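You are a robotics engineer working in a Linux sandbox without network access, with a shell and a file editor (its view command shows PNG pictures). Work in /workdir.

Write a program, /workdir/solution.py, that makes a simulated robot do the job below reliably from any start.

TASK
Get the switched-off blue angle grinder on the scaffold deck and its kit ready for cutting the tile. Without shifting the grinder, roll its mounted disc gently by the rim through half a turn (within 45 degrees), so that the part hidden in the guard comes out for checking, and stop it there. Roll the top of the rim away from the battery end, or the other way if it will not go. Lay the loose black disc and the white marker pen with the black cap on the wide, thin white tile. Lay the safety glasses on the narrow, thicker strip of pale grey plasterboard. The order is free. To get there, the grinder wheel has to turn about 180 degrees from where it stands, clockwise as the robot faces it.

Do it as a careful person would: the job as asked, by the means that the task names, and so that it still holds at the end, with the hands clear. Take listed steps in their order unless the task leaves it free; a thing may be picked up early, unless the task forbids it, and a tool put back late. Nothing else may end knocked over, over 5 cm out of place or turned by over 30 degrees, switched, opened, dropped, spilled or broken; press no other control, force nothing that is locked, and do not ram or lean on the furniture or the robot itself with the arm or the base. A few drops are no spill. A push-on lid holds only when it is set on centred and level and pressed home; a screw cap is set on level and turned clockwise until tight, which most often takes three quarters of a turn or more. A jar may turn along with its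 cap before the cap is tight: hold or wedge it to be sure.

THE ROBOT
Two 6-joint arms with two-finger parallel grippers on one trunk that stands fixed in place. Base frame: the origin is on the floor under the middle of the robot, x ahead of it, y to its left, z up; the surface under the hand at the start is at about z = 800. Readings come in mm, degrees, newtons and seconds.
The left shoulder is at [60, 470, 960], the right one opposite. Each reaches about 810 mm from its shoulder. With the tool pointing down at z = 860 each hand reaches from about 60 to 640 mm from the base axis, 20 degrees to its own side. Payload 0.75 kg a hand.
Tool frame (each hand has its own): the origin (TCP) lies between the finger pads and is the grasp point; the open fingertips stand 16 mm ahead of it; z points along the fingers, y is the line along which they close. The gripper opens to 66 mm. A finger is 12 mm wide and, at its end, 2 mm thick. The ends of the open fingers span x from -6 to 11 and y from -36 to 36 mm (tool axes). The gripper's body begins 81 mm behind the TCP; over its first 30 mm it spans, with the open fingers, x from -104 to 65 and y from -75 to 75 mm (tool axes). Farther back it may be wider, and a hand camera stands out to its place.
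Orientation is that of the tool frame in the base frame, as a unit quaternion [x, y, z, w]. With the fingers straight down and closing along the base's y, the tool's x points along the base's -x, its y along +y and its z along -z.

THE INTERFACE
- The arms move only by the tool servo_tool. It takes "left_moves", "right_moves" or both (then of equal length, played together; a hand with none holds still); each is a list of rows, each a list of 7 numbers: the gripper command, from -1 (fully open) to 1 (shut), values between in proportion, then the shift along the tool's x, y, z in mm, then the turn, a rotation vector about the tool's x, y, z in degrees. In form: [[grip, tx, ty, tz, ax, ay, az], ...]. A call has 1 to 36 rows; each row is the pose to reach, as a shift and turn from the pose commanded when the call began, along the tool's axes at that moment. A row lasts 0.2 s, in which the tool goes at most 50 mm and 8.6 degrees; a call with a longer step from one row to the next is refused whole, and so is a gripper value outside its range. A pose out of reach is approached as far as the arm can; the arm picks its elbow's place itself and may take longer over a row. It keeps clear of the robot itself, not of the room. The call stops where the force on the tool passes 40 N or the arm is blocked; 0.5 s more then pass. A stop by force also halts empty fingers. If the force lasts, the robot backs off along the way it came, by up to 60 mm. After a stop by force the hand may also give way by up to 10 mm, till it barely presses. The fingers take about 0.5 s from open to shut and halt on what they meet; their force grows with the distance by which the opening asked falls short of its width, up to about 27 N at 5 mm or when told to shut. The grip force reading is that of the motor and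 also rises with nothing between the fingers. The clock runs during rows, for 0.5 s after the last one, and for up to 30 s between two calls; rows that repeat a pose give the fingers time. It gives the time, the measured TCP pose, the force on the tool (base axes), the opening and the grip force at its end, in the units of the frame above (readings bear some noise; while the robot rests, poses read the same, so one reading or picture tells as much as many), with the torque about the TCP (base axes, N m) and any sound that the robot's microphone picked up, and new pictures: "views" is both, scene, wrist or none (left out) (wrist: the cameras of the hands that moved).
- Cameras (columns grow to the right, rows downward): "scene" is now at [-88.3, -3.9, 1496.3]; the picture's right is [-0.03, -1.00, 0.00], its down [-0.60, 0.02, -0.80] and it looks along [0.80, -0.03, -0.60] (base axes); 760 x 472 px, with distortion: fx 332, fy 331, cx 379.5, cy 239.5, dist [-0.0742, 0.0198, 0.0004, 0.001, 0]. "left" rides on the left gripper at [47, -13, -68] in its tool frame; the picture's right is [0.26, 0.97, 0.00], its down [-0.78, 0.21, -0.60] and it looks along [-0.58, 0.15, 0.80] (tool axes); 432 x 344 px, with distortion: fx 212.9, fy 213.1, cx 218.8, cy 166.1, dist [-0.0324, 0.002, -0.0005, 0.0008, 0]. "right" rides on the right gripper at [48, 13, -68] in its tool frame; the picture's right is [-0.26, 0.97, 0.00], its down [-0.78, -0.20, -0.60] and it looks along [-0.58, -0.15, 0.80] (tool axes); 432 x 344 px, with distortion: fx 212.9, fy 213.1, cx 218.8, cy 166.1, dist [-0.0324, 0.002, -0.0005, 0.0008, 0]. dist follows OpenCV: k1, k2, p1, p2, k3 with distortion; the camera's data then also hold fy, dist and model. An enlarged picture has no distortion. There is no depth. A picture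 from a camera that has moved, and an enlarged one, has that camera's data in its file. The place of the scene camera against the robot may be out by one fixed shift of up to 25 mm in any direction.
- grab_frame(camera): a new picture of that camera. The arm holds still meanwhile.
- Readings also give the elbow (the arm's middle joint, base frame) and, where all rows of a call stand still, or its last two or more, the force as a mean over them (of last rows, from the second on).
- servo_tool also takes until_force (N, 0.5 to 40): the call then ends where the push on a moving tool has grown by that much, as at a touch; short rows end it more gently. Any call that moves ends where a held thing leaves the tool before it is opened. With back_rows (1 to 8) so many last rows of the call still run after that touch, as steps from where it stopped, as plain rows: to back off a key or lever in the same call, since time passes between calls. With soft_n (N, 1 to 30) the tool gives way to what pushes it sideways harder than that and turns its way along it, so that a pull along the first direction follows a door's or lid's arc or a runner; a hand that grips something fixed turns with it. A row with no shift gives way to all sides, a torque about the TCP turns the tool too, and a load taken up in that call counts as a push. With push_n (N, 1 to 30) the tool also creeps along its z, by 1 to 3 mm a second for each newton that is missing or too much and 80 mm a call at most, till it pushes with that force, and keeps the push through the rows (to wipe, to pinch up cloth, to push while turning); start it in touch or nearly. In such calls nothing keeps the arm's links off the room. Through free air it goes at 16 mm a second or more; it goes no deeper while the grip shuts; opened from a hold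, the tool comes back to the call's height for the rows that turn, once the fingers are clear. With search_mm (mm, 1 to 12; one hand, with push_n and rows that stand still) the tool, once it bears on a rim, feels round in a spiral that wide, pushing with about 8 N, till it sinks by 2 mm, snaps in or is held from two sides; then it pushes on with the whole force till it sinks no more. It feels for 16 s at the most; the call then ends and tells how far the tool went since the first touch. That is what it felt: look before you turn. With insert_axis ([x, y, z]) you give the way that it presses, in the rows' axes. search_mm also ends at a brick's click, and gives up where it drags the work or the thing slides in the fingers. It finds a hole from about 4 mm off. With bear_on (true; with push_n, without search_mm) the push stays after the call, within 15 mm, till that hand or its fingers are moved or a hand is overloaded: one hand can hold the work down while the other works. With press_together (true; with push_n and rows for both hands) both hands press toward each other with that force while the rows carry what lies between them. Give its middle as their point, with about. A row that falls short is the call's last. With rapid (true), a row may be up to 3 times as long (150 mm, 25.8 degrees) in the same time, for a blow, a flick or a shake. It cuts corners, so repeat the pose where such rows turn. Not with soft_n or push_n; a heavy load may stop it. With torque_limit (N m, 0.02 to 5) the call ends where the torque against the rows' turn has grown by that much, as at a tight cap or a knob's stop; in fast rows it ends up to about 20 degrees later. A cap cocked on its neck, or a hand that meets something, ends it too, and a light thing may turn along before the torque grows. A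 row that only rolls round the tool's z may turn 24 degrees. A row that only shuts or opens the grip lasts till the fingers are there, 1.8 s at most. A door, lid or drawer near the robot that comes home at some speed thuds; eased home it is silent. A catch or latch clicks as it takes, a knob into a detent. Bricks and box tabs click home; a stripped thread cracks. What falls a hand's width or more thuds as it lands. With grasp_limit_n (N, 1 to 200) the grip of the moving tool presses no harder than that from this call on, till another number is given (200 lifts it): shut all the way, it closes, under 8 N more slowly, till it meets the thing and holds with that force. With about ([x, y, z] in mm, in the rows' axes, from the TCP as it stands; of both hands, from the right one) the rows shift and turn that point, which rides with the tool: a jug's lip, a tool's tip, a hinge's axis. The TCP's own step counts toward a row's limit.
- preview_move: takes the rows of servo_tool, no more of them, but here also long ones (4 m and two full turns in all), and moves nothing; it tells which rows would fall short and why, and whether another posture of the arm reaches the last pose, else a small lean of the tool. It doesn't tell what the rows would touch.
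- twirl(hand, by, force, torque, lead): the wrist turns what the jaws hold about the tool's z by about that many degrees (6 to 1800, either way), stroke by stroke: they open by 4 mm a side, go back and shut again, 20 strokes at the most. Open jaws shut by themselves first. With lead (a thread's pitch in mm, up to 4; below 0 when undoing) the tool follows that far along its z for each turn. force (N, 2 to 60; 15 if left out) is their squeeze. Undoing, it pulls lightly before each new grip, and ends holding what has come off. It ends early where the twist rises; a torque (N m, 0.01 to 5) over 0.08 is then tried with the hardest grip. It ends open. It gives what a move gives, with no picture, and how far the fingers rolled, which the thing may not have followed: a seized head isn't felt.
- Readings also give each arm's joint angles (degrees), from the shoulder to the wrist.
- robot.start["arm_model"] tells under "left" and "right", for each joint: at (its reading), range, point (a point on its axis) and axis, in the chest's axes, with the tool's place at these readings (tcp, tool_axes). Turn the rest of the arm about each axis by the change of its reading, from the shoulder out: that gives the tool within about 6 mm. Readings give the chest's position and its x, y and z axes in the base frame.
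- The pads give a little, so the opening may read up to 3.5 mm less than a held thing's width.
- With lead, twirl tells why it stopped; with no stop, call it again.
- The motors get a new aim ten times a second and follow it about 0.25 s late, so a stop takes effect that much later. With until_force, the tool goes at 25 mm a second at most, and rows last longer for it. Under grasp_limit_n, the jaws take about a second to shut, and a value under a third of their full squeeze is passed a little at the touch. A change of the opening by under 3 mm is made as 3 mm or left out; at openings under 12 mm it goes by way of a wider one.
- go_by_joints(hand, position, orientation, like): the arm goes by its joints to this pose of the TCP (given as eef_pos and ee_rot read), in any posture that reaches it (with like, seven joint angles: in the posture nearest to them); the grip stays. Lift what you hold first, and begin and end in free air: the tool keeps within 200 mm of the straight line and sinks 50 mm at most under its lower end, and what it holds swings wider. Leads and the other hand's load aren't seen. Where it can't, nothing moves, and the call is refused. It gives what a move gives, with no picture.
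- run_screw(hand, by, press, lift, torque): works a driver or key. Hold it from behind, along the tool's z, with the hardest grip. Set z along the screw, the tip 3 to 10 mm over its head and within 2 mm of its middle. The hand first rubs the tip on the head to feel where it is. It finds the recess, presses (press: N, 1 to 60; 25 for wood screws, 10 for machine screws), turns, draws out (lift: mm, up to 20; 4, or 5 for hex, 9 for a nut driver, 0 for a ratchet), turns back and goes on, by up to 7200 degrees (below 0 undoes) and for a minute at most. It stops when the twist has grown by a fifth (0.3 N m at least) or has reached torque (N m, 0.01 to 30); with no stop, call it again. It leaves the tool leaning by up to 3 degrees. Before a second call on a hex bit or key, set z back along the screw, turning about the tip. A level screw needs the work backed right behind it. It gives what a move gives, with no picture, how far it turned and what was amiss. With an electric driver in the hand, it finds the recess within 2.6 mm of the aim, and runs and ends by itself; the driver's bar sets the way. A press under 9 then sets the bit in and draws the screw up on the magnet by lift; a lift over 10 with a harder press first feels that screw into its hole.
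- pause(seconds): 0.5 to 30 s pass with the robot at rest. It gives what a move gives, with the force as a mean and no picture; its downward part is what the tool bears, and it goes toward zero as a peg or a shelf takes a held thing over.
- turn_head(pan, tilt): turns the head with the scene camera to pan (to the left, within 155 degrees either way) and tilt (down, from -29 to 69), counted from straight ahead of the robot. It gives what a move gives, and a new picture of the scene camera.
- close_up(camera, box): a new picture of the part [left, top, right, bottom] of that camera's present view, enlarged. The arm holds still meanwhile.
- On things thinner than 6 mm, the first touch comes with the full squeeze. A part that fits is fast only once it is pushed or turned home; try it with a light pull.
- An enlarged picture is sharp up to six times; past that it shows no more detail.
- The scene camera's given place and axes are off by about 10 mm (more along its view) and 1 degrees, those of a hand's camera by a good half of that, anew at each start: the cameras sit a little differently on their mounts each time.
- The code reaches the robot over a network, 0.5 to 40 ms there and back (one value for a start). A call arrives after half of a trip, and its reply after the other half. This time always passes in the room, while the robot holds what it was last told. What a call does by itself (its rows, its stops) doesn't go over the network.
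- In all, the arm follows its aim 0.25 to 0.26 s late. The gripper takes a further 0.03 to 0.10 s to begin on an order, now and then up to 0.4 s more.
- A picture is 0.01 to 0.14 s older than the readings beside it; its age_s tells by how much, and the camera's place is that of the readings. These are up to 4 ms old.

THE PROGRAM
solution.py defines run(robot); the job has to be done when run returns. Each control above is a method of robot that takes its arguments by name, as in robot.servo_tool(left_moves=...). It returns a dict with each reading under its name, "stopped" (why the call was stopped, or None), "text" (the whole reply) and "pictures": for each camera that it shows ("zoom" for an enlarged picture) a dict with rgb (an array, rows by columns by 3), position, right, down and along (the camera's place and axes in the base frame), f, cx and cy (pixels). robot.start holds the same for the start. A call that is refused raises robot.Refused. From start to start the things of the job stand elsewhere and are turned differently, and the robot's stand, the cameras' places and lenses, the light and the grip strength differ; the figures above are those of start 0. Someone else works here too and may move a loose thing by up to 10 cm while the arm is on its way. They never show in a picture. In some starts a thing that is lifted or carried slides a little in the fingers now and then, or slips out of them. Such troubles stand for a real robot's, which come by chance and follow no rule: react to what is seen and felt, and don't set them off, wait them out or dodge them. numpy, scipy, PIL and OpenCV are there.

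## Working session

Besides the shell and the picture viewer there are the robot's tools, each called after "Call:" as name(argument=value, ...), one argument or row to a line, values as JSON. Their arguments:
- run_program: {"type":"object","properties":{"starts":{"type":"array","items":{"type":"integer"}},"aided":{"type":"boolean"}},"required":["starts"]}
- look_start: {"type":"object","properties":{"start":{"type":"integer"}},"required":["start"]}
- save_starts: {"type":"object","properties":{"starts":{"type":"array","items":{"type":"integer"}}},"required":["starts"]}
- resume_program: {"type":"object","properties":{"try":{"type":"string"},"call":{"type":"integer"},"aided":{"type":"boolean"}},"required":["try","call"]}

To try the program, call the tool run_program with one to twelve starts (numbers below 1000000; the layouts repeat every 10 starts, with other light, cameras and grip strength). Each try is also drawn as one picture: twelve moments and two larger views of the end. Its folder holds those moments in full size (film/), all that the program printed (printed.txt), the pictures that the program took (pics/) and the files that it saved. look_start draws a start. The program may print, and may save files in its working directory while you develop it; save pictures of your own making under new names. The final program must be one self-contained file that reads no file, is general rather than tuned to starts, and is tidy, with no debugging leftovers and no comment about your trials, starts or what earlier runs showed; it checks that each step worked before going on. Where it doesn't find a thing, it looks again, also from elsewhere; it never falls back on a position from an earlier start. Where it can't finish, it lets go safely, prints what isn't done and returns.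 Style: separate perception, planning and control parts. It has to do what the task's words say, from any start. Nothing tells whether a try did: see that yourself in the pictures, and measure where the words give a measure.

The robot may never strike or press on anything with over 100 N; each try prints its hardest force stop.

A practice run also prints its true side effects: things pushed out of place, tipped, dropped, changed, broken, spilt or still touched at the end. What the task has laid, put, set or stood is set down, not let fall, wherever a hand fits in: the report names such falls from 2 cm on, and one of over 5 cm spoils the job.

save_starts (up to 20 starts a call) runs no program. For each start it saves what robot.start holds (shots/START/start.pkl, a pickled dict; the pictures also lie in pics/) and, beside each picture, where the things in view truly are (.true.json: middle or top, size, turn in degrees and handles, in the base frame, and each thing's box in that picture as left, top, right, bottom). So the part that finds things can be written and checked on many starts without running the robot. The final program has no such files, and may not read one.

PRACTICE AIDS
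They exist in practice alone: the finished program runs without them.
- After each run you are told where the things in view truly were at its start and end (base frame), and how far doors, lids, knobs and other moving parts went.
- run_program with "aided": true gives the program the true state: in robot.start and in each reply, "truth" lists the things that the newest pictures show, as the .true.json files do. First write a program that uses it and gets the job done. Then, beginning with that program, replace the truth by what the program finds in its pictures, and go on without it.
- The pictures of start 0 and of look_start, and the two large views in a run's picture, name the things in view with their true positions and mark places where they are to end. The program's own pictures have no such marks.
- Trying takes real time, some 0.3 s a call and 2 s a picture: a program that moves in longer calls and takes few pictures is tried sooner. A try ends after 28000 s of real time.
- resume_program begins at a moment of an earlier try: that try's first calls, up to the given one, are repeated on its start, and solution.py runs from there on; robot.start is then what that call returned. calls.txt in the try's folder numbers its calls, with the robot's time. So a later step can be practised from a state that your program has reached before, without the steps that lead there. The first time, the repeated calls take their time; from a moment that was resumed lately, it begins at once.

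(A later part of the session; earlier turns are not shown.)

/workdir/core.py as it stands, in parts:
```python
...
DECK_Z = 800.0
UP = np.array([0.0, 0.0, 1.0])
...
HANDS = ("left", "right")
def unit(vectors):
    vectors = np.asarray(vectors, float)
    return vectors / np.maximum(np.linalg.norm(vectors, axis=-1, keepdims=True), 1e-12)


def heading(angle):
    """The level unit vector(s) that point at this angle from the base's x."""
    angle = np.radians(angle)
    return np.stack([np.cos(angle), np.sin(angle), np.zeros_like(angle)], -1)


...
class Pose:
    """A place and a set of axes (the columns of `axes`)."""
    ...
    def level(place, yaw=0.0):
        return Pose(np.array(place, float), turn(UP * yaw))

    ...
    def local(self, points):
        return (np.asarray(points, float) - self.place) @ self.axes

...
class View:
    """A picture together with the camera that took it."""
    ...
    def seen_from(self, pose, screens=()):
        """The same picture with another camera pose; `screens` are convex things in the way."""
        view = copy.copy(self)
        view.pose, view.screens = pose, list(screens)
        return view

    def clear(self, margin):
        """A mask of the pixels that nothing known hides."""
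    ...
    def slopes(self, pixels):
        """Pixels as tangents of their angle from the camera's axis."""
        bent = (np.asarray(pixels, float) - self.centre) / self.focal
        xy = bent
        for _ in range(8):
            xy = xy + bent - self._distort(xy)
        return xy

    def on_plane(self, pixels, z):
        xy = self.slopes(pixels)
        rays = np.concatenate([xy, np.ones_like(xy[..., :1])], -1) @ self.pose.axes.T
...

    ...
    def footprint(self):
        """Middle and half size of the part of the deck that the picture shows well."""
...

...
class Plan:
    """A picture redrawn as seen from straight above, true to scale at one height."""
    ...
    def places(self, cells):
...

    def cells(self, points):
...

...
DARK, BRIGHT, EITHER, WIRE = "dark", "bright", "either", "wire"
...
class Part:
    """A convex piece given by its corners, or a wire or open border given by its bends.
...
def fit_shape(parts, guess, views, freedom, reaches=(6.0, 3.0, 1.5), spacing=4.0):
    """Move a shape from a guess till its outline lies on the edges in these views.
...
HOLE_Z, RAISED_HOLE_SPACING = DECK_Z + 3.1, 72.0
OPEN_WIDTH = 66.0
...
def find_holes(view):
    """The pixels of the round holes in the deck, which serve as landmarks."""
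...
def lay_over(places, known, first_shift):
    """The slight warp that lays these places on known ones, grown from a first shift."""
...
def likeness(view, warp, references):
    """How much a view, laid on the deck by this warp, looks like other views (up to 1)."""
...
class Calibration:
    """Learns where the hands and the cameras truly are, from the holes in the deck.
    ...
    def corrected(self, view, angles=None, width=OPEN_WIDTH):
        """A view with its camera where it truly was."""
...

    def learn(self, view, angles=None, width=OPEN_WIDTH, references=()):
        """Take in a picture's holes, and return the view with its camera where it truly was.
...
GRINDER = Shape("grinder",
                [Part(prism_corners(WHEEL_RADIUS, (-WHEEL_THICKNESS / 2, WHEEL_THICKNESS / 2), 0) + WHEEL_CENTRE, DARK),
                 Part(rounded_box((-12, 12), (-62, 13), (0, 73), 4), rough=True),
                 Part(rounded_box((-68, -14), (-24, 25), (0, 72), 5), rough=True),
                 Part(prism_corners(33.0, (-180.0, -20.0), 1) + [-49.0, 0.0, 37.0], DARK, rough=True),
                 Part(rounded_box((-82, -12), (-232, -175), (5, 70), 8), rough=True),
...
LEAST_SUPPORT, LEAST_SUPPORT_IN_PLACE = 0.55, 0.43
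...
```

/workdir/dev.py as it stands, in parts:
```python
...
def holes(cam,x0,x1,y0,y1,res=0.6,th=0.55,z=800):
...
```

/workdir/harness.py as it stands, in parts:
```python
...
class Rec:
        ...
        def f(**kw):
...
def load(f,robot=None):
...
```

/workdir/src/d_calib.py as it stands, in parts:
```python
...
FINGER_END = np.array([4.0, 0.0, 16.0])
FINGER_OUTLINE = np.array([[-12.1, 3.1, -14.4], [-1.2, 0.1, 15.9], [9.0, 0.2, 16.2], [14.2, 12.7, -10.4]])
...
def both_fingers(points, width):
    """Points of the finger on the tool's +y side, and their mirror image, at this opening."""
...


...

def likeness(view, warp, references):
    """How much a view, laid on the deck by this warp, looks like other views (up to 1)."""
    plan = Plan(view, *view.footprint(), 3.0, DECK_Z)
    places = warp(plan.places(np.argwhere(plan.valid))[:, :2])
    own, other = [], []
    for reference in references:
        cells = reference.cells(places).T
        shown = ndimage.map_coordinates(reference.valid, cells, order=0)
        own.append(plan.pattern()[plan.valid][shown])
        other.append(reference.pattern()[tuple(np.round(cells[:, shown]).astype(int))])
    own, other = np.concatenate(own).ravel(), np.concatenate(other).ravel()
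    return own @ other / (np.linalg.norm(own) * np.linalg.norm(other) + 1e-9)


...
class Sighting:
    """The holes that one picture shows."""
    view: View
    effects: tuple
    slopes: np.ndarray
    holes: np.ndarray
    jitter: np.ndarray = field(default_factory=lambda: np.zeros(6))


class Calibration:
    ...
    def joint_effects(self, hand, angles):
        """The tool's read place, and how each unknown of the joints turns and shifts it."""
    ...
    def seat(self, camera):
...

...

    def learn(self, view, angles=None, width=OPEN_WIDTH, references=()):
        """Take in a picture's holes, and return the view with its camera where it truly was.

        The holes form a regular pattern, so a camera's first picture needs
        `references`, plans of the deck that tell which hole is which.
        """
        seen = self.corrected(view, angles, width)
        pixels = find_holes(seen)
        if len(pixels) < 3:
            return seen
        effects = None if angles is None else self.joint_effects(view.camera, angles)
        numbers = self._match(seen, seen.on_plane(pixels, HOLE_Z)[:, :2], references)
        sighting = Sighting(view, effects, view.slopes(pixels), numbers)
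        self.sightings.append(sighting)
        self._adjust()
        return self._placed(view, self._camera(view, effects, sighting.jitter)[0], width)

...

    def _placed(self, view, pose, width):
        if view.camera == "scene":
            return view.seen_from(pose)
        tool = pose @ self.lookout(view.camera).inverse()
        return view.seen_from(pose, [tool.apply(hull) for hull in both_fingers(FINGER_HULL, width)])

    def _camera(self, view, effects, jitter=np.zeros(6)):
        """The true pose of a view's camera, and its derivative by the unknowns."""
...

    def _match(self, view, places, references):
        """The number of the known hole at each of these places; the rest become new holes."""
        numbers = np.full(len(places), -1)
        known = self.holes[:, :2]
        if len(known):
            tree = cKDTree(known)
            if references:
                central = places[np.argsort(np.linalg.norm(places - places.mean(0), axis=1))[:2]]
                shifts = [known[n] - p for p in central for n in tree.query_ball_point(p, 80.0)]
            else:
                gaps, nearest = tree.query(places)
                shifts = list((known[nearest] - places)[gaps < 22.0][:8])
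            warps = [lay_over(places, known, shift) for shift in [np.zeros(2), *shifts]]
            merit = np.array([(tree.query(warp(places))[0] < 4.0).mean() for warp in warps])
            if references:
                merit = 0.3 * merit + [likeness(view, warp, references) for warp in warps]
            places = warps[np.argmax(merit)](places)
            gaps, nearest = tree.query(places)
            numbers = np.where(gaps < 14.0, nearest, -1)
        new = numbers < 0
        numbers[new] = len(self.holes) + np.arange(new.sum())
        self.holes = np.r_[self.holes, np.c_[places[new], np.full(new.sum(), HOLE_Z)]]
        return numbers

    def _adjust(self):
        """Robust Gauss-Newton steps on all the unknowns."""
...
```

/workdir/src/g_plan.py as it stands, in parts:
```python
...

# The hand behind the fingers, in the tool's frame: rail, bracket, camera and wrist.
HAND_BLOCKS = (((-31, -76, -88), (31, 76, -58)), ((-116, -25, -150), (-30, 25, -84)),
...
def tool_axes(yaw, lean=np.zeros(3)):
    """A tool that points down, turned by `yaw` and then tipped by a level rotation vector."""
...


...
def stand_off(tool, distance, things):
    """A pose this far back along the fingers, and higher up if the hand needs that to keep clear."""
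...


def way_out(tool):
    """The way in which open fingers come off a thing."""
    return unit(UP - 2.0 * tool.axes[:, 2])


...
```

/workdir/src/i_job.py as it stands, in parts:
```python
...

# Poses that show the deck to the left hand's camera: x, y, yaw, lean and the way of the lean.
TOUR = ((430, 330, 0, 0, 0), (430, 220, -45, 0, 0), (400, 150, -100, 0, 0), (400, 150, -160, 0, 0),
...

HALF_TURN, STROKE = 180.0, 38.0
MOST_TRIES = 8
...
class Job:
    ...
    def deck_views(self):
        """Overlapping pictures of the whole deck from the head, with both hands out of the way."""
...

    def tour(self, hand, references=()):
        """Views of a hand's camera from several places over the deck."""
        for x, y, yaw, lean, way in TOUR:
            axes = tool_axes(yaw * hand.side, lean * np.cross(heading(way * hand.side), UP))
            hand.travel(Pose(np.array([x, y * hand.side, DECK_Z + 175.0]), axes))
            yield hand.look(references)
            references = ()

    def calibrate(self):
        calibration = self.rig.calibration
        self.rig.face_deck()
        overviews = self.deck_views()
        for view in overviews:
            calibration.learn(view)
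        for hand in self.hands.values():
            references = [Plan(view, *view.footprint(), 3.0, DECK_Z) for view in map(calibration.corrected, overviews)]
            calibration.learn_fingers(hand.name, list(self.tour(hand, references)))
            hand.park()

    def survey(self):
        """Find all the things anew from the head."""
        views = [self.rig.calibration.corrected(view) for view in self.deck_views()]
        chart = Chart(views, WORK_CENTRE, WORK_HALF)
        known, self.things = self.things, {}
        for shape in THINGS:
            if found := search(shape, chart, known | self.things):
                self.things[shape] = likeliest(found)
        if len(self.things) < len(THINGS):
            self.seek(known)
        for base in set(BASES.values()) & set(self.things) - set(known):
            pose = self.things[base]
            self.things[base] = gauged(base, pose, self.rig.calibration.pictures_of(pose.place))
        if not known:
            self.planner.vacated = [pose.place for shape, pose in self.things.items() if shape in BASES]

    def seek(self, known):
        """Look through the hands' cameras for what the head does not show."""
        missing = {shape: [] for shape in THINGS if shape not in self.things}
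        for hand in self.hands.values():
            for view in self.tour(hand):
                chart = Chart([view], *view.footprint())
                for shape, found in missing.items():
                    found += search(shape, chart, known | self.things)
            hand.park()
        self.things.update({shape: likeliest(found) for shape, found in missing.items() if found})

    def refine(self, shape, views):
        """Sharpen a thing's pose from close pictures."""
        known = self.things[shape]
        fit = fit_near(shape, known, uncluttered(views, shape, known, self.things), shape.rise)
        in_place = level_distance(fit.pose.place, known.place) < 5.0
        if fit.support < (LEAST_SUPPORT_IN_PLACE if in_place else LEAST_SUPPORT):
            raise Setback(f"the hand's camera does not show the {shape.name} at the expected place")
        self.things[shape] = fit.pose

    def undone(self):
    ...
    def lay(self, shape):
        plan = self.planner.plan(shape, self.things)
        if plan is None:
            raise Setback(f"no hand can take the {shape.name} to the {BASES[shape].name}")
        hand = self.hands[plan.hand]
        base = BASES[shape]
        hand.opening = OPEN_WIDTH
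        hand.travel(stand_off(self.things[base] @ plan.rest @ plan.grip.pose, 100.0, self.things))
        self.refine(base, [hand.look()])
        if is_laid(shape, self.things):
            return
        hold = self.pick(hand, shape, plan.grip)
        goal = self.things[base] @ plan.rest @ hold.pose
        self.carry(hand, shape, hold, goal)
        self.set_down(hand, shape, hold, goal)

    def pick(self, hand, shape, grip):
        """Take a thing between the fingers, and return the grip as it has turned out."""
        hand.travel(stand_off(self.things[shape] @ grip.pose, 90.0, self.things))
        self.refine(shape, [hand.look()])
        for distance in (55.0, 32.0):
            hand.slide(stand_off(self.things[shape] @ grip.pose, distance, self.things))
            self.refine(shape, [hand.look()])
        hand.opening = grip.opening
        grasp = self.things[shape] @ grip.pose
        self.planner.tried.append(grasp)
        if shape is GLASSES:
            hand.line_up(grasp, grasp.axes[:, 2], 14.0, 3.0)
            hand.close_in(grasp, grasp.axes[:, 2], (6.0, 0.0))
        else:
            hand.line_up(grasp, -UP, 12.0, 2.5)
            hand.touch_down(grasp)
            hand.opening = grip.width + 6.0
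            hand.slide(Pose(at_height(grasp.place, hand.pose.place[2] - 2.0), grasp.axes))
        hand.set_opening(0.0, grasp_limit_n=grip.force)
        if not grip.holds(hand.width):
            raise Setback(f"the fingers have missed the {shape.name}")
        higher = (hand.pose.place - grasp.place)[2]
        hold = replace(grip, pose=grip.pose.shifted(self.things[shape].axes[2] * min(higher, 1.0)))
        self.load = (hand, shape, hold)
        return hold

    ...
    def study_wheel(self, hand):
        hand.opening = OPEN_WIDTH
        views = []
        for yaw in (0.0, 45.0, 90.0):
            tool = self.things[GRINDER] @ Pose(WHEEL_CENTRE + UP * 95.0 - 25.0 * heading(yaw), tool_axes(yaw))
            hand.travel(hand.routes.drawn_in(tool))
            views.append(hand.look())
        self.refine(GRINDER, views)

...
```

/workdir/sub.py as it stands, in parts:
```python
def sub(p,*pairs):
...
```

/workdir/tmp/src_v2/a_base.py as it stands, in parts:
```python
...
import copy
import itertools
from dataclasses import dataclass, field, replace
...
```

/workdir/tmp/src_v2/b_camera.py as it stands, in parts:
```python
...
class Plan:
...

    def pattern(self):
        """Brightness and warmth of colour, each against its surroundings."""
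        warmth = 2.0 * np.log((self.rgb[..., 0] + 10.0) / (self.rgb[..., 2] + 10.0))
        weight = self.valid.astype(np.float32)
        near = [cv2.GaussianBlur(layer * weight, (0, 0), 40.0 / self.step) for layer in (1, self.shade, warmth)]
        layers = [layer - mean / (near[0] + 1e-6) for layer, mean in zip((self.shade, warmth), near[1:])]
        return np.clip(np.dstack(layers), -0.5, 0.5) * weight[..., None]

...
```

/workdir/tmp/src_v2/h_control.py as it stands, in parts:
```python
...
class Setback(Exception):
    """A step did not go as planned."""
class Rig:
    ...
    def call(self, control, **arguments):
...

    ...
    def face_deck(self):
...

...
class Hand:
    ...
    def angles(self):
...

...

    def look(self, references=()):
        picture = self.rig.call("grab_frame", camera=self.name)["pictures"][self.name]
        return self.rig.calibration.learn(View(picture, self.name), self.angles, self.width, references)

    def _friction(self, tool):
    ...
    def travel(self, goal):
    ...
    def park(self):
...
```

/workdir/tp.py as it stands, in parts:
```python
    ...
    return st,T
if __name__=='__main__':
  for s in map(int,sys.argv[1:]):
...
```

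View /workdir/tmp/v.png

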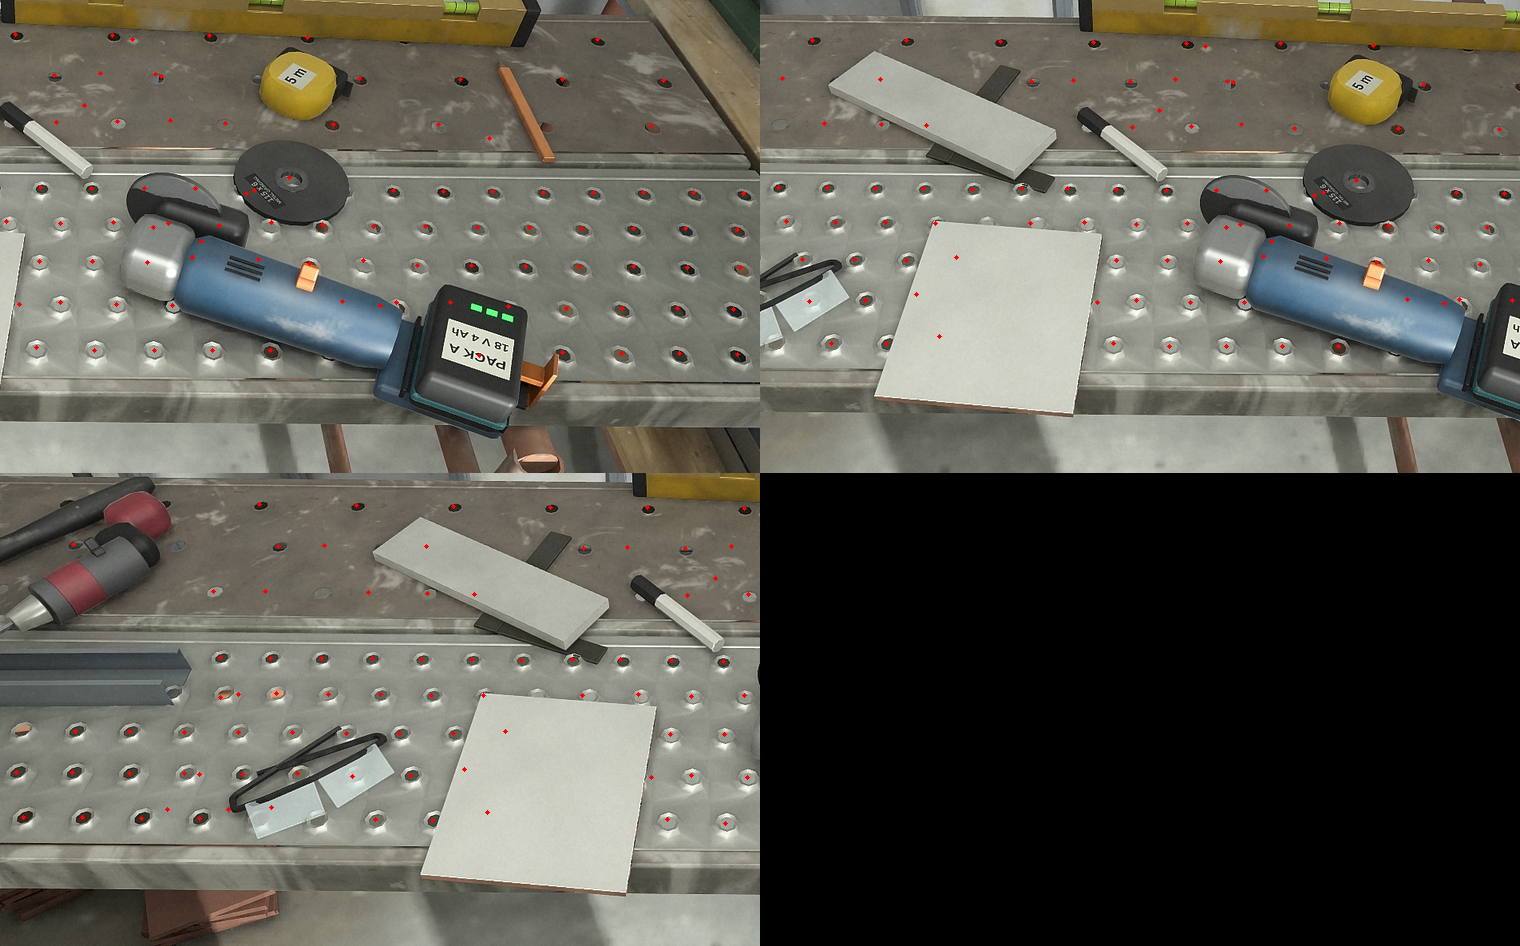

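```bash
cd /workdir; export OMP_NUM_THREADS=1; cat > tmp/c1.py <<'EOF'
import sys; sys.path.insert(0,'/workdir')
from harness import *
import glob
def replay(d):
    job=load(d+'/s0.pkl'); c=job.rig.calibration
    S=c.sightings[:19]
    return job,Calibration(c.models,c.mounts),S
if __name__=='__main__':
  for d in sys.argv[1:]:
    job,c,S=replay(d)
    E={}
    c.joint_effects0=c.joint_effects
    c.joint_effects=lambda hand,angles:angles
    for s in S[:3]: c.learn(s.view)
    for hand in HANDS:
        refs=[Plan(v,*v.footprint(),3.0,DECK_Z) for v in map(c.corrected,[s.view for s in S[:3]])]
        for k,s in enumerate([s for s in S if s.view.camera==hand]):
            if k==0:
                seen=c.corrected(s.view,s.effects); places=seen.on_plane(find_holes(seen),HOLE_Z)[:,:2]; known=c.holes[:,:2]; tree=cKDTree(known)
                central = places[np.argsort(np.linalg.norm(places - places.mean(0), axis=1))[:2]]
                shifts = [known[n] - p for p in central for n in tree.query_ball_point(p, 80.0)]
                R=[]
                for sh in [np.zeros(2),*shifts]:
                    w=lay_over(places,known,sh); m=(tree.query(w(places))[0]<4).mean(); l=likeness(seen,w,refs); R.append((0.3*m+l,m,l,(w(places)-places).mean(0)))
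                R.sort(key=lambda r:-r[0]); U=[]
                for r in R:
                    if all(np.linalg.norm(r[3]-u[3])>10 for u in U): U.append(r)
                print(d[5:],hand[0],' '.join('%.2f(m%.2f l%.2f %s)'%(*r[:3],r[3].round()) for r in U[:3]))
            c.learn(s.view,s.effects,OPEN_WIDTH,refs if k==0 else ())
    print('   scene',c.values[:6],'holes',len(c.holes),flush=True)
EOF
python3 tmp/c1.py runs/024_start116 runs/024_start11[0-5] runs/024_start12*
```

```text
024_start116 l 0.40(m0.59 l0.22 [ 38. -42.]) 0.33(m0.27 l0.25 [-12. -70.]) 0.10(m0.45 l-0.03 [-61. -42.])
024_start116 r 0.50(m0.71 l0.28 [ 1. 29.]) 0.27(m0.64 l0.08 [  1. -22.]) 0.21(m0.54 l0.05 [  2. -75.])
   scene [  1.9   0.   -0.3 -22.4  47.5 -37.9] holes 144
024_start110 l 0.62(m0.67 l0.42 [41. 25.]) 0.45(m0.74 l0.23 [ 40. -29.]) 0.26(m0.37 l0.15 [-10.  -1.])
024_start110 r 0.53(m0.65 l0.34 [-1.  3.]) 0.30(m0.50 l0.15 [ 47. -12.]) 0.20(m0.50 l0.05 [ -1. -47.])
   scene [-0.1  0.7 -0.4 -9.  23.1  4.2] holes 130
024_start113 l 0.66(m0.81 l0.42 [-6. -4.]) 0.39(m0.78 l0.16 [ -6. -55.]) 0.35(m0.63 l0.16 [-7. 46.])
024_start113 r 0.44(m0.56 l0.28 [-11.   0.]) 0.29(m0.61 l0.11 [ 39. -17.]) 0.26(m0.61 l0.08 [-10. -49.])
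   scene [ 1.   0.4  0.8 -5.6 15.1  0.5] holes 129
024_start114 l 0.80(m0.74 l0.58 [ 6. 13.]) 0.41(m0.63 l0.22 [  5. -39.]) 0.34(m0.58 l0.17 [ 6. 66.])
024_start114 r 0.49(m0.50 l0.34 [-3.  7.]) 0.24(m0.30 l0.15 [ 44. -20.]) 0.18(m0.50 l0.03 [ -6. -46.])
   scene [  0.4   0.3  -0.4 -11.8  18.1  23.5] holes 120
024_start115 l 0.76(m0.95 l0.48 [  3. -23.]) 0.47(m0.80 l0.23 [  3. -72.]) 0.43(m0.25 l0.36 [ 3. -2.])
024_start115 r 0.53(m0.63 l0.34 [-9. -2.]) 0.39(m0.53 l0.23 [ 39. -23.]) 0.25(m0.74 l0.03 [-10. -52.])
   scene [ 0.1  0.1  1.1  3.4  5.7 -6.8] holes 134
024_start120 l 0.77(m0.88 l0.51 [12. 33.]) 0.55(m0.88 l0.28 [ 11. -18.]) 0.49(m0.80 l0.25 [ 12. -70.])
024_start120 r 0.51(m0.71 l0.29 [ 0. -6.]) 0.34(m0.62 l0.15 [ 48. -23.]) 0.26(m0.67 l0.06 [  0. -55.])
   scene [ 0.6  0.4  0.   8.2 18.1 -9.9] holes 132
024_start123 l 0.74(m0.73 l0.52 [30.  2.]) 0.41(m0.69 l0.20 [ 29. -49.]) 0.40(m0.62 l0.21 [32. 55.])
024_start123 r 0.49(m0.62 l0.31 [-19.   4.]) 0.26(m0.38 l0.15 [ 32. -17.]) 0.22(m0.50 l0.07 [-21. -46.])
   scene [ -0.1  -0.7  -1.  -10.2  15.2   7.9] holes 126
```

```bash
cd /workdir; export OMP_NUM_THREADS=1; cat > tmp/c2.py <<'EOF'
import sys; sys.path.insert(0,'/workdir'); sys.path.insert(0,'/workdir/tmp')
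from c1 import *
job,c,S=replay(sys.argv[1]); c.joint_effects=lambda hand,angles:angles
for s in S[:3]: c.learn(s.view)
refs=[Plan(v,*v.footprint(),3.0,DECK_Z) for v in map(c.corrected,[s.view for s in S[:3]])]
s=S[3]; seen=c.corrected(s.view,s.effects); places=seen.on_plane(find_holes(seen),HOLE_Z)[:,:2]; known=c.holes[:,:2]; tree=cKDTree(known)
central = places[np.argsort(np.linalg.norm(places - places.mean(0), axis=1))[:2]]
print(central)
for sh in [known[n] - p for p in central for n in tree.query_ball_point(p, 80.0)]:
    w=lay_over(places,known,sh); print(sh,(w(places)-places).mean(0),'m%.2f l%.2f'%((tree.query(w(places))[0]<4).mean(),likeness(seen,w,refs)))
cen=np.array([450.,330]); half=230.
A=Plan(seen,cen,half,1.0,DECK_Z); B=Plan(c.corrected(S[2].view),cen,half,1.0,DECK_Z)
a=(A.rgb*A.valid[...,None]).astype(np.uint8); b=(B.rgb*B.valid[...,None]).astype(np.uint8)
for p in A.cells(places): cv2.circle(a,(int(p[1]),int(p[0])),2,(255,0,0),-1)
for p in B.cells(known): cv2.circle(b,(int(p[1]),int(p[0])),2,(255,0,0),-1)
cv2.imwrite('tmp/v.png',np.hstack([a[::-1,::-1],b[::-1,::-1]])[...,::-1])
EOF
python3 tmp/c2.py runs/024_start116
```

```text
[[462.1 411. ]
 [460.4 359.1]]
[-12.5  30.5] [-12.   30.7] m0.41 l-0.07
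[-13.4 -21.4] [-12.3 -20.6] m0.32 l-0.06
[-13.8 -73.7] [-12.3 -70. ] m0.27 l0.25
[-62.7 -41.7] [-61.5 -41.9] m0.45 l-0.03
[-62.3  10.6] [-61.3  10.1] m0.55 l-0.08
[-12.4 -73.4] [-12.3 -70. ] m0.27 l0.25
[-11.6  30.5] [-12.   30.7] m0.41 l-0.07
[-12.1 -21.8] [-12.3 -20.6] m0.32 l-0.06
[-60.9  10.2] [-61.3  10.1] m0.55 l-0.08
[ 37.4 -42.3] [ 37.9 -41.9] m0.59 l0.22
```

View /workdir/tmp/v.png

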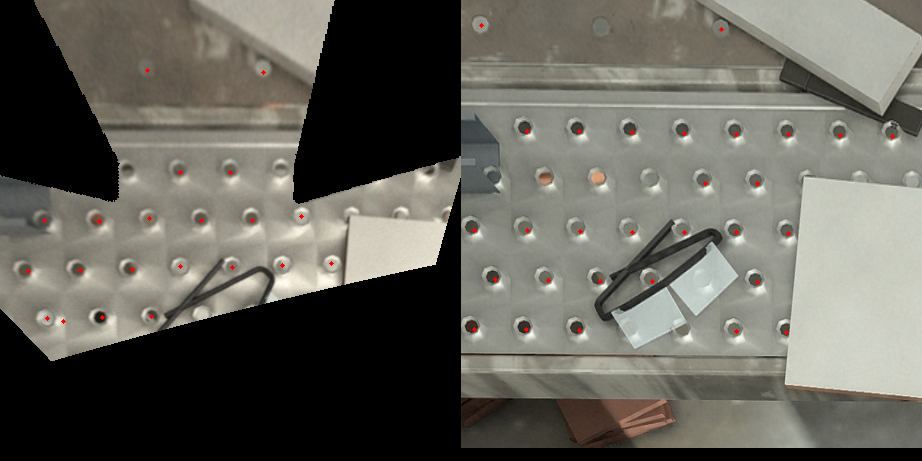

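```bash
cd /workdir; export OMP_NUM_THREADS=1; cat > tmp/e.py <<'EOF'
import sys; sys.path.insert(0,'/workdir')
from sub import sub
sub('d_calib.py',
('''def likeness(view, warp, references):
    """How much a view, laid on the deck by this warp, looks like other views (up to 1)."""
    plan = Plan(view, *view.footprint(), 3.0, DECK_Z)
    places = warp(plan.places(np.argwhere(plan.valid))[:, :2])
    own, other = [], []
    for reference in references:
        cells = reference.cells(places).T
        shown = ndimage.map_coordinates(reference.valid, cells, order=0)
        own.append(plan.pattern()[plan.valid][shown])
        other.append(reference.pattern()[tuple(np.round(cells[:, shown]).astype(int))])
''','''def coarse_plan(view):
    return Plan(view, *view.footprint(), 3.0, DECK_Z)


def likeness(plan, warp, references):
    """How much a plan, laid on the deck by this warp, looks like other plans (up to 1)."""
    places = warp(plan.places(np.argwhere(plan.valid))[:, :2])
    own, other = [], []
    for reference in references:
        cells = reference.cells(places).T
        shown = ndimage.map_coordinates(reference.valid, cells, order=0)
        own.append(plan.pattern[plan.valid][shown])
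        other.append(reference.pattern[tuple(np.round(cells[:, shown]).astype(int))])
'''),
('''                central = places[np.argsort(np.linalg.norm(places - places.mean(0), axis=1))[:2]]
                shifts = [known[n] - p for p in central for n in tree.query_ball_point(p, 80.0)]
''','''                shifts = [known[n] - p for p in places for n in tree.query_ball_point(p, 90.0)]
'''),
('''                merit = 0.3 * merit + [likeness(view, warp, references) for warp in warps]
''','''                plan = coarse_plan(view)
                merit = 0.3 * merit + [likeness(plan, warp, references) for warp in warps]
'''))
sub('b_camera.py',('''    def pattern(self):''','''    @functools.cached_property
    def pattern(self):'''))
sub('a_base.py',('import itertools','import functools\nimport itertools'))
sub('i_job.py',('''[Plan(view, *view.footprint(), 3.0, DECK_Z) for view in map(calibration.corrected, overviews)]''','''[coarse_plan(calibration.corrected(view)) for view in overviews]'''))
EOF
python3 tmp/e.py; ./build.sh
cat > tmp/c3.py <<'EOF'
import sys; sys.path.insert(0,'/workdir'); sys.path.insert(0,'/workdir/tmp')
from c1 import *
for d in sys.argv[1:]:
    try: job,c,S=replay(d)
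    except FileNotFoundError: continue
    c.joint_effects=lambda hand,angles:angles
    for s in S[:3]: c.learn(s.view)
    out=[]; t0=time.time()
    for hand in HANDS:
        refs=[coarse_plan(c.corrected(s.view)) for s in S[:3]]; o=[]
        for k,s in enumerate([s for s in S if s.view.camera==hand]):
            seen=c.corrected(s.view,s.effects); places=seen.on_plane(find_holes(seen),HOLE_Z)[:,:2]; known=c.holes[:,:2]; tree=cKDTree(known)
            plan=coarse_plan(seen)
            shifts = [known[n] - p for p in places for n in tree.query_ball_point(p, 90.0)]
            R=[]
            for sh in [np.zeros(2),*shifts]:
                w=lay_over(places,known,sh); m=(tree.query(w(places))[0]<4).mean(); v=(w(places)-places).mean(0)
                if any(np.linalg.norm(v-r[3])<0.5 for r in R): continue
                l=likeness(plan,w,refs); R.append((0.3*m+l,m,l,v))
            R.sort(key=lambda r:-r[0]); second=next(r for r in R if np.linalg.norm(r[3]-R[0][3])>30)
            v=c.learn(s.view,s.effects,OPEN_WIDTH,refs if k==0 else ())
            used=(v.on_plane(find_holes(seen),HOLE_Z)[:,:2]-places).mean(0)
            o.append('%d:%d%s'%(np.linalg.norm(used),100*(R[0][0]-second[0]),'!' if np.linalg.norm(used-R[0][3])>20 else ''))
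        out.append(' '.join(o))
    print(d[5:].replace('_start','/'),' | '.join(out),c.values[3:6].round(),len(c.holes),flush=True)
EOF
python3 tmp/c3.py runs/024_* runs/021_* runs/019_* runs/016_* runs/015_*
```

```text
024/100 16:24! 4:10 0:9 6:2! 1:2 4:19 2:2! 0:7! | 6:23 6:33 2:18 2:17 4:5 1:73 1:25 1:0 [-16.  15. -10.] 132
024/110 15:16! 5:22! 3:14! 3:7! 2:3! 7:36! 3:2! 0:3! | 2:23 1:24 2:18 0:14 3:8 7:74 0:24 0:1 [-9. 23.  4.] 130
024/113 4:26 6:31 3:34 1:13! 0:48 4:56 1:30 2:22 | 11:15 3:26 2:23 1:2 6:12 3:73 0:26 0:1 [-6. 15.  0.] 129
024/114 13:38 3:12 3:9 2:9! 4:12! 9:0! 0:2 0:1! | 10:21 1:46 2:28 2:27 1:23 2:49 3:25 1:10 [-12.  18.  23.] 120
024/115 20:29 2:31 5:17 6:0! 1:29 2:28 4:25 1:18 | 5:14 5:2 3:6 2:9 1:14! 4:72 0:12 0:3! [ 3.  6. -7.] 134
024/116 13:42! 6:43! 2:20! 4:3! 7:23! 3:7! 4:5! 3:2! | 24:20 5:25 1:13 5:8! 2:10 1:63 3:46 1:13 [-3. 25. -1.] 132
024/117 6:35! 7:1! 2:4! 1:0 1:6! 8:3 1:0! 1:4 | 21:40 3:42 1:10 1:1 1:11 3:68 2:16 0:9 [  3.  20. -14.] 127
024/118 14:25 1:35 2:20 6:0! 2:39 1:45 2:16 0:9 | 11:18 6:3 1:9 2:7 3:6! 2:63 1:19 0:8! [  9.   0. -16.] 138
024/120 14:22! 7:5 5:12 2:4! 1:24 3:37 2:0 0:5! | 6:17 8:27 1:21 4:15 2:18 2:68 0:21 0:2! [  8.  18. -10.] 132
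024/123 12:32! 4:0! 2:6 1:10! 1:18! 1:9! 2:3 1:1! | 18:19 3:30 0:21 2:17 5:5 2:62 1:23 0:8 [-10.  15.   8.] 126
021/30 17:24! 2:6 2:1 2:8! 0:16 2:23 1:4! 1:5! | 5:19 1:25 1:19 1:14 1:11 1:75 0:10 0:7! [ 4. 21. -1.] 139
021/31 37:22 7:0! 2:10! 3:6 6:13! 5:8! 0:9 1:10 | 6:35 6:28 1:5 2:3 1:3! 1:38 0:18 1:3 [9. 5. 7.] 136
021/32 18:32! 5:14 6:1! 4:2! 8:8 7:26 5:0 3:10 | 5:45 1:25 2:20 1:3! 1:5! 3:65 1:20 0:5 [ 3. 12. -8.] 126
021/33 8:34 9:17 3:23 1:1! 3:5! 4:24 0:24 1:11 | 29:8 3:22 1:31 1:8 4:10 2:70 2:27 1:1 [-11.   9.  -5.] 134
021/38 9:21! 7:8! 0:1! 2:1! 9:1! 4:5 4:0! 1:1! | 10:19 7:9 1:10 3:15 3:8! 1:68 0:5 0:6! [10. 15. -6.] 145
021/39 18:26! 3:20! 10:3! 3:2 2:8! 6:3 2:8! 2:12! | 28:34 3:24 0:17 5:10 1:5 4:69 2:21 0:9 [ 0. 12.  8.] 130
021/45 14:30! 5:32! 3:0! 6:4! 3:18! 4:43! 1:0 0:4! | 13:29 3:6 0:10 3:11 1:7! 1:75 0:11 0:5! [ 12.  11. -14.] 141
021/46 16:41! 5:1 4:4! 2:5 3:25 5:51 3:15 3:15 | 29:17 2:18 2:12 7:2! 2:8 3:71 1:48 0:11 [-17.  16. -19.] 139
019/24 7:36 6:25 3:16 3:5! 1:6 8:28 1:1! 0:5! | 9:25 1:40 1:25 0:27 3:19 4:44 3:24 0:8 [-0. 15. -3.] 120
019/25 15:28! 1:11! 8:15! 2:1! 2:4! 4:0! 3:2! 1:6! | 5:18 5:0 4:7 2:8 1:11! 4:78 2:13 1:9! [11.  3. 12.] 139
019/26 20:29! 10:8 4:6! 0:1 6:7! 2:48 2:16 4:15 | 27:21 3:9 0:4 6:1! 0:3 2:70 1:48 0:19 [ 11.  28. -16.] 140
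019/27 6:32! 5:15! 4:7 2:0! 2:10! 5:17! 2:8! 1:0! | 17:37 5:44 3:12 2:0 3:16 4:66 2:17 2:8 [ -9. -12. -21.] 125
016/22 19:31! 5:13 6:17 3:1! 4:9 8:62 6:12 5:15 | 8:39 6:19 2:9 1:9! 1:14! 2:40 2:21 0:5 [12.  9. 28.] 128
016/23 5:38 1:44 1:39 2:0 1:34 0:29 1:3 1:7 | 11:16 4:15 0:24 4:5 2:4 3:73 1:18 0:2! [-5. 13.  5.] 131
016/29 2:28 14:17 15:29 5:28 1:31 10:29 3:13 0:17 | 10:32 4:29 2:21 3:0 3:7 1:68 1:10 0:3 [3. 7. 1.] 140
015/21 38:25 4:33 1:30 1:11 8:18 2:11 0:14 0:14 | 7:38 8:26 1:13 1:7 0:4! 0:40 0:18 0:5 [14. 13. -4.] 126
Still running in the background as job /tmp/bash_jobs.1000/6283b021bd05 (pid 7017).
```

```bash
cd /workdir; export OMP_NUM_THREADS=1; kill -- -$(cat /tmp/bash_jobs.1000/6283b021bd05/pid) 2>/dev/null; cat > tmp/e.py <<'EOF'
import sys; sys.path.insert(0,'/workdir')
from sub import sub
s=open('/workdir/src/d_calib.py').read()
a=s.index('    def learn(self, view'); b=s.index('    def _placed(self')
s=s[:a]+'''    def learn(self, view, angles=None, width=OPEN_WIDTH, shift=None):
        """Take in a picture's holes, and return the view with its camera where it truly was.

        `shift` tells how far the holes lie from where they seem to, if that may be far.
        """
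        seen = self.corrected(view, angles, width)
        pixels = find_holes(seen)
        if len(pixels) < 3:
            return seen
        effects = None if angles is None else self.joint_effects(view.camera, angles)
        numbers = self._match(seen.on_plane(pixels, HOLE_Z)[:, :2], shift)
        self.sightings.append(Sighting(view, effects, view.slopes(pixels), numbers, width))
        self._adjust()
        return self._true_view(self.sightings[-1])

    def with_hand(self, hand, shots):
        """The calibration after a hand's first pictures, each a view with its joint angles.

        The holes form a regular pattern, so it is not plain which is which. The likeliest
        matches are each followed through, and the one that agrees best with the head is kept.
        """
        candidates = []
        for shift in self._first_shifts(self.corrected(*shots[0])):
            candidates.append(copy.deepcopy(self))
            candidates[-1].learn(*shots[0], shift=shift)
            for shot in shots[1:]:
                candidates[-1].learn(*shot)
        best = max(candidates, key=lambda candidate: candidate.agreement(hand))
        best.learn_fingers(hand, [view for view, _ in shots])
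        return best

    def agreement(self, hand):
        """How much a hand's pictures look like the head's, once both are laid on the deck."""
        references = self._plans("scene")
        return sum(likeness(plan, lambda xy: xy, references) for plan in self._plans(hand))

    def pictures_of(self, point):
        """All the pictures so far that face a point, with their cameras where they truly were."""
        return [view for view in map(self._true_view, self.sightings) if unit(view.pose.local(point))[2] > 0.6]

    def learn_fingers(self, hand, views):
        """Pin a hand camera's seat to the open fingers, which stand still in all its pictures."""
        mount = self.mounts[hand] @ self.seat(hand)
        view = views[0].seen_from(mount)
        view.rgb = np.median([v.rgb for v in views], 0).astype(np.uint8)
        parts = [Part(points - FINGER_END, DARK, border=True) for points in both_fingers(FINGER_OUTLINE, OPEN_WIDTH)]
        fit = fit_shape(parts, Pose.level(FINGER_END), [view], np.r_[[0.2] * 3, [6.0] * 3],
                        (8.0, 5.0, 3.0, 1.5, 1.0), spacing=1.5)
        if fit.support > 0.8:
            self.finger_ends[hand] = mount.local(fit.pose.place)
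            self._adjust()

    def _true_view(self, sighting):
        pose, _ = self._camera(sighting.view, sighting.effects, sighting.jitter)
        return self._placed(sighting.view, pose, sighting.width)

    def _plans(self, camera):
        return [coarse_plan(self._true_view(s)) for s in self.sightings if s.view.camera == camera]

'''+s[b:]
a=s.index('    def _match(self'); b=s.index('        new = numbers < 0')
s=s[:a]+'''    def _first_shifts(self, view, count=3):
        """The likeliest different shifts that lay a view's holes on known ones."""
        places, known = view.on_plane(find_holes(view), HOLE_Z)[:, :2], self.holes[:, :2]
        tree, plan, references = cKDTree(known), coarse_plan(view), self._plans("scene")
        options = []
        for shift in (known[n] - place for place in places for n in tree.query_ball_point(place, 90.0)):
            warp = lay_over(places, known, shift)
            merit = 0.3 * share_met(warp(places), tree) + likeness(plan, warp, references)
            options.append((merit, shift, (warp(places) - places).mean(0)))
        shifts = []
        while options and len(shifts) < count:
            _, shift, outcome = max(options, key=lambda option: option[0])
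            shifts.append(shift)
            options = [option for option in options if np.linalg.norm(option[2] - outcome) > 30.0]
        return shifts or [None]

    def _match(self, places, shift):
        """The number of the known hole at each of these places; the rest become new holes."""
        numbers = np.full(len(places), -1)
        known = self.holes[:, :2]
        if len(known):
            tree = cKDTree(known)
            gaps, nearest = tree.query(places)
            shifts = [np.zeros(2), *(known[nearest] - places)[gaps < 22.0][:8]] if shift is None else [shift]
            places = max((lay_over(places, known, first)(places) for first in shifts), key=lambda p: share_met(p, tree))
            gaps, nearest = tree.query(places)
            numbers = np.where(gaps < 14.0, nearest, -1)
'''+s[b:]
open('/workdir/src/d_calib.py','w').write(s)
sub('d_calib.py',
('''def coarse_plan(view):''','''def share_met(places, tree):
    """The share of these places that have a known one close by."""
    return (tree.query(places)[0] < 4.0).mean()


def coarse_plan(view):'''),
('''    holes: np.ndarray
    jitter''','''    holes: np.ndarray
    width: float
    jitter'''))
sub('h_control.py',
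('''    def look(self, references=()):
        picture = self.rig.call("grab_frame", camera=self.name)["pictures"][self.name]
        return self.rig.calibration.learn(View(picture, self.name), self.angles, self.width, references)
''','''    def shoot(self):
        """A picture as the camera gives it, with the joints' angles."""
        return View(self.rig.call("grab_frame", camera=self.name)["pictures"][self.name], self.name), self.angles

    def look(self):
        return self.rig.calibration.learn(*self.shoot(), self.width)
'''))
sub('g_plan.py',
('''def way_out(tool):''','''def tour(side):
    """Poses that show the deck to a hand's camera; `side` is 1 for the left hand and -1 for the right."""
    return [Pose(np.array([x, y * side, DECK_Z + 175.0]),
                 tool_axes(yaw * side, lean * np.cross(heading(way * side), UP))) for x, y, yaw, lean, way in TOUR]


def way_out(tool):'''),
('''# The hand behind the fingers''','''# The left hand's look-out poses: x, y, yaw, lean and the way of the lean.
TOUR = ((430, 330, 0, 0, 0), (430, 220, -45, 0, 0), (400, 150, -100, 0, 0), (400, 150, -160, 0, 0),
        (400, 200, -90, 20, -90), (480, 130, -30, 30, -30), (420, 200, 20, 20, 90), (400, 220, 70, 0, 0))

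# The hand behind the fingers'''))
s=open('/workdir/src/i_job.py').read()
a=s.index('# Poses that show the deck'); b=s.index('HALF_TURN, STROKE')
s=s[:a].rstrip('\n')+'\n'+s[b:]
a=s.index('    def tour(self'); b=s.index('    def survey(self')
s=s[:a]+'''    def calibrate(self):
        self.rig.face_deck()
        for view in self.deck_views():
            self.rig.calibration.learn(view)
        for hand in self.hands.values():
            shots = []
            for pose in tour(hand.side):
                hand.travel(pose)
                shots.append(hand.shoot())
            self.rig.calibration = self.rig.calibration.with_hand(hand.name, shots)
            hand.park()

'''+s[b:]
open('/workdir/src/i_job.py','w').write(s)
sub('i_job.py',
('''            for view in self.tour(hand):
                chart''','''            for pose in tour(hand.side):
                hand.travel(pose)
                view = hand.look()
                chart'''),
('''        self.refine(base, [hand.look()])
''','''        self.sharpen(base, [hand.look()])
'''),
('''    def refine(self, shape, views):
        """Sharpen a thing's pose from close pictures."""
''','''    def sharpen(self, shape, views):
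        """Sharpen a thing's pose from close pictures, and tell whether they show it well enough for that."""
'''),
('''        if fit.support < (LEAST_SUPPORT_IN_PLACE if in_place else LEAST_SUPPORT):
            raise Setback(f"the hand's camera does not show the {shape.name} at the expected place")
        self.things[shape] = fit.pose
''','''        shown = fit.support > (LEAST_SUPPORT_IN_PLACE if in_place else LEAST_SUPPORT)
        if shown:
            self.things[shape] = fit.pose
        return shown

    def confirm(self, shape, views):
        if not self.sharpen(shape, views):
            raise Setback(f"the hand's camera does not show the {shape.name} at the expected place")
'''),
('''        hand.travel(stand_off(self.things[shape] @ grip.pose, 90.0, self.things))
        self.refine(shape, [hand.look()])
''','''        self.planner.tried.append(self.things[shape] @ grip.pose)
        hand.travel(stand_off(self.things[shape] @ grip.pose, 90.0, self.things))
        self.confirm(shape, [hand.look()])
'''),
('''            self.refine(shape, [hand.look()])
        hand.opening = grip.opening''','''            self.confirm(shape, [hand.look()])
        hand.opening = grip.opening'''),
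('''        self.planner.tried.append(grasp)
''',''),
('''self.refine(GRINDER, views)''','''self.confirm(GRINDER, views)'''))
EOF
python3 tmp/e.py; ./build.sh
cat > tmp/c4.py <<'EOF'
import sys; sys.path.insert(0,'/workdir'); sys.path.insert(0,'/workdir/tmp')
from c1 import *
Calibration.joint_effects=lambda self,hand,angles:angles
A=[]; ag=Calibration.agreement
def agreement(self,h):
    A.append(ag(self,h)); return A[-1]
Calibration.agreement=agreement
for d in sys.argv[1:]:
    try: job,c,S=replay(d)
    except FileNotFoundError: continue
    for s in S[:3]: c.learn(s.view)
    t0=time.time(); out=[]
    for hand in HANDS:
        A.clear(); c=c.with_hand(hand,[(s.view,s.effects) for s in S if s.view.camera==hand]); out.append(' '.join('%.2f'%a for a in A))
    print(d[5:].replace('_start','/'),' | '.join(out),c.values[3:6].round(),len(c.holes),list(c.finger_ends),'%.0fs'%(time.time()-t0),flush=True)
EOF
timeout 560 python3 tmp/c4.py runs/024_* runs/021_*
```

```text
024/100 3.75 1.19 0.71 | 2.47 0.72 0.67 [-16.  15. -10.] 133 ['left', 'right'] 22s
024/110 3.86 1.01 0.66 | 2.33 0.30 0.13 [-9. 23.  4.] 130 ['left', 'right'] 23s
024/113 3.82 0.64 1.42 | 2.44 0.81 0.43 [-6. 15.  1.] 128 ['left', 'right'] 22s
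024/114 4.16 1.14 0.28 | 3.04 0.18 0.42 [-11.  18.  23.] 120 ['left', 'right'] 21s
024/115 3.84 1.13 1.40 | 1.97 0.72 0.14 [ 3.  6. -6.] 134 ['left', 'right'] 23s
024/116 3.72 0.69 0.63 | 2.38 -0.08 0.73 [-4. 26. -1.] 132 ['left', 'right'] 24s
024/117 4.43 1.04 1.76 | 2.48 0.35 0.62 [  2.  20. -14.] 127 ['left', 'right'] 25s
024/118 3.67 1.73 1.08 | 2.01 0.79 0.89 [  8.   0. -16.] 138 ['left', 'right'] 25s
024/120 3.62 1.28 0.93 | 2.44 0.32 0.71 [  8.  18. -10.] 132 ['left', 'right'] 24s
024/123 3.73 0.78 1.33 | 2.38 0.90 0.15 [-10.  15.   8.] 125 ['left', 'right'] 22s
021/30 3.84 1.26 0.90 | 2.50 -0.06 -0.04 [ 4. 20. -1.] 139 ['left', 'right'] 22s
021/31 5.19 1.23 1.44 | 2.79 0.16 0.69 [9. 5. 7.] 136 ['left', 'right'] 21s
021/32 3.98 0.91 1.00 | 2.25 0.60 0.13 [ 3. 12. -7.] 126 ['left', 'right'] 23s
021/33 4.02 1.32 0.89 | 2.39 0.48 0.77 [-11.   9.  -5.] 133 ['left', 'right'] 22s
021/38 3.78 1.67 0.96 | 2.13 0.82 0.03 [10. 15. -6.] 145 ['left', 'right'] 21s
021/39 4.06 1.11 1.20 | 2.41 0.60 0.03 [-0. 12.  8.] 130 ['left', 'right'] 22s
021/45 3.78 1.11 0.63 | 2.15 0.76 0.72 [ 12.  10. -14.] 142 ['left', 'right'] 22s
021/46 3.79 0.50 0.84 | 2.43 0.58 -0.23 [-17.  16. -19.] 139 ['left', 'right'] 22s
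```

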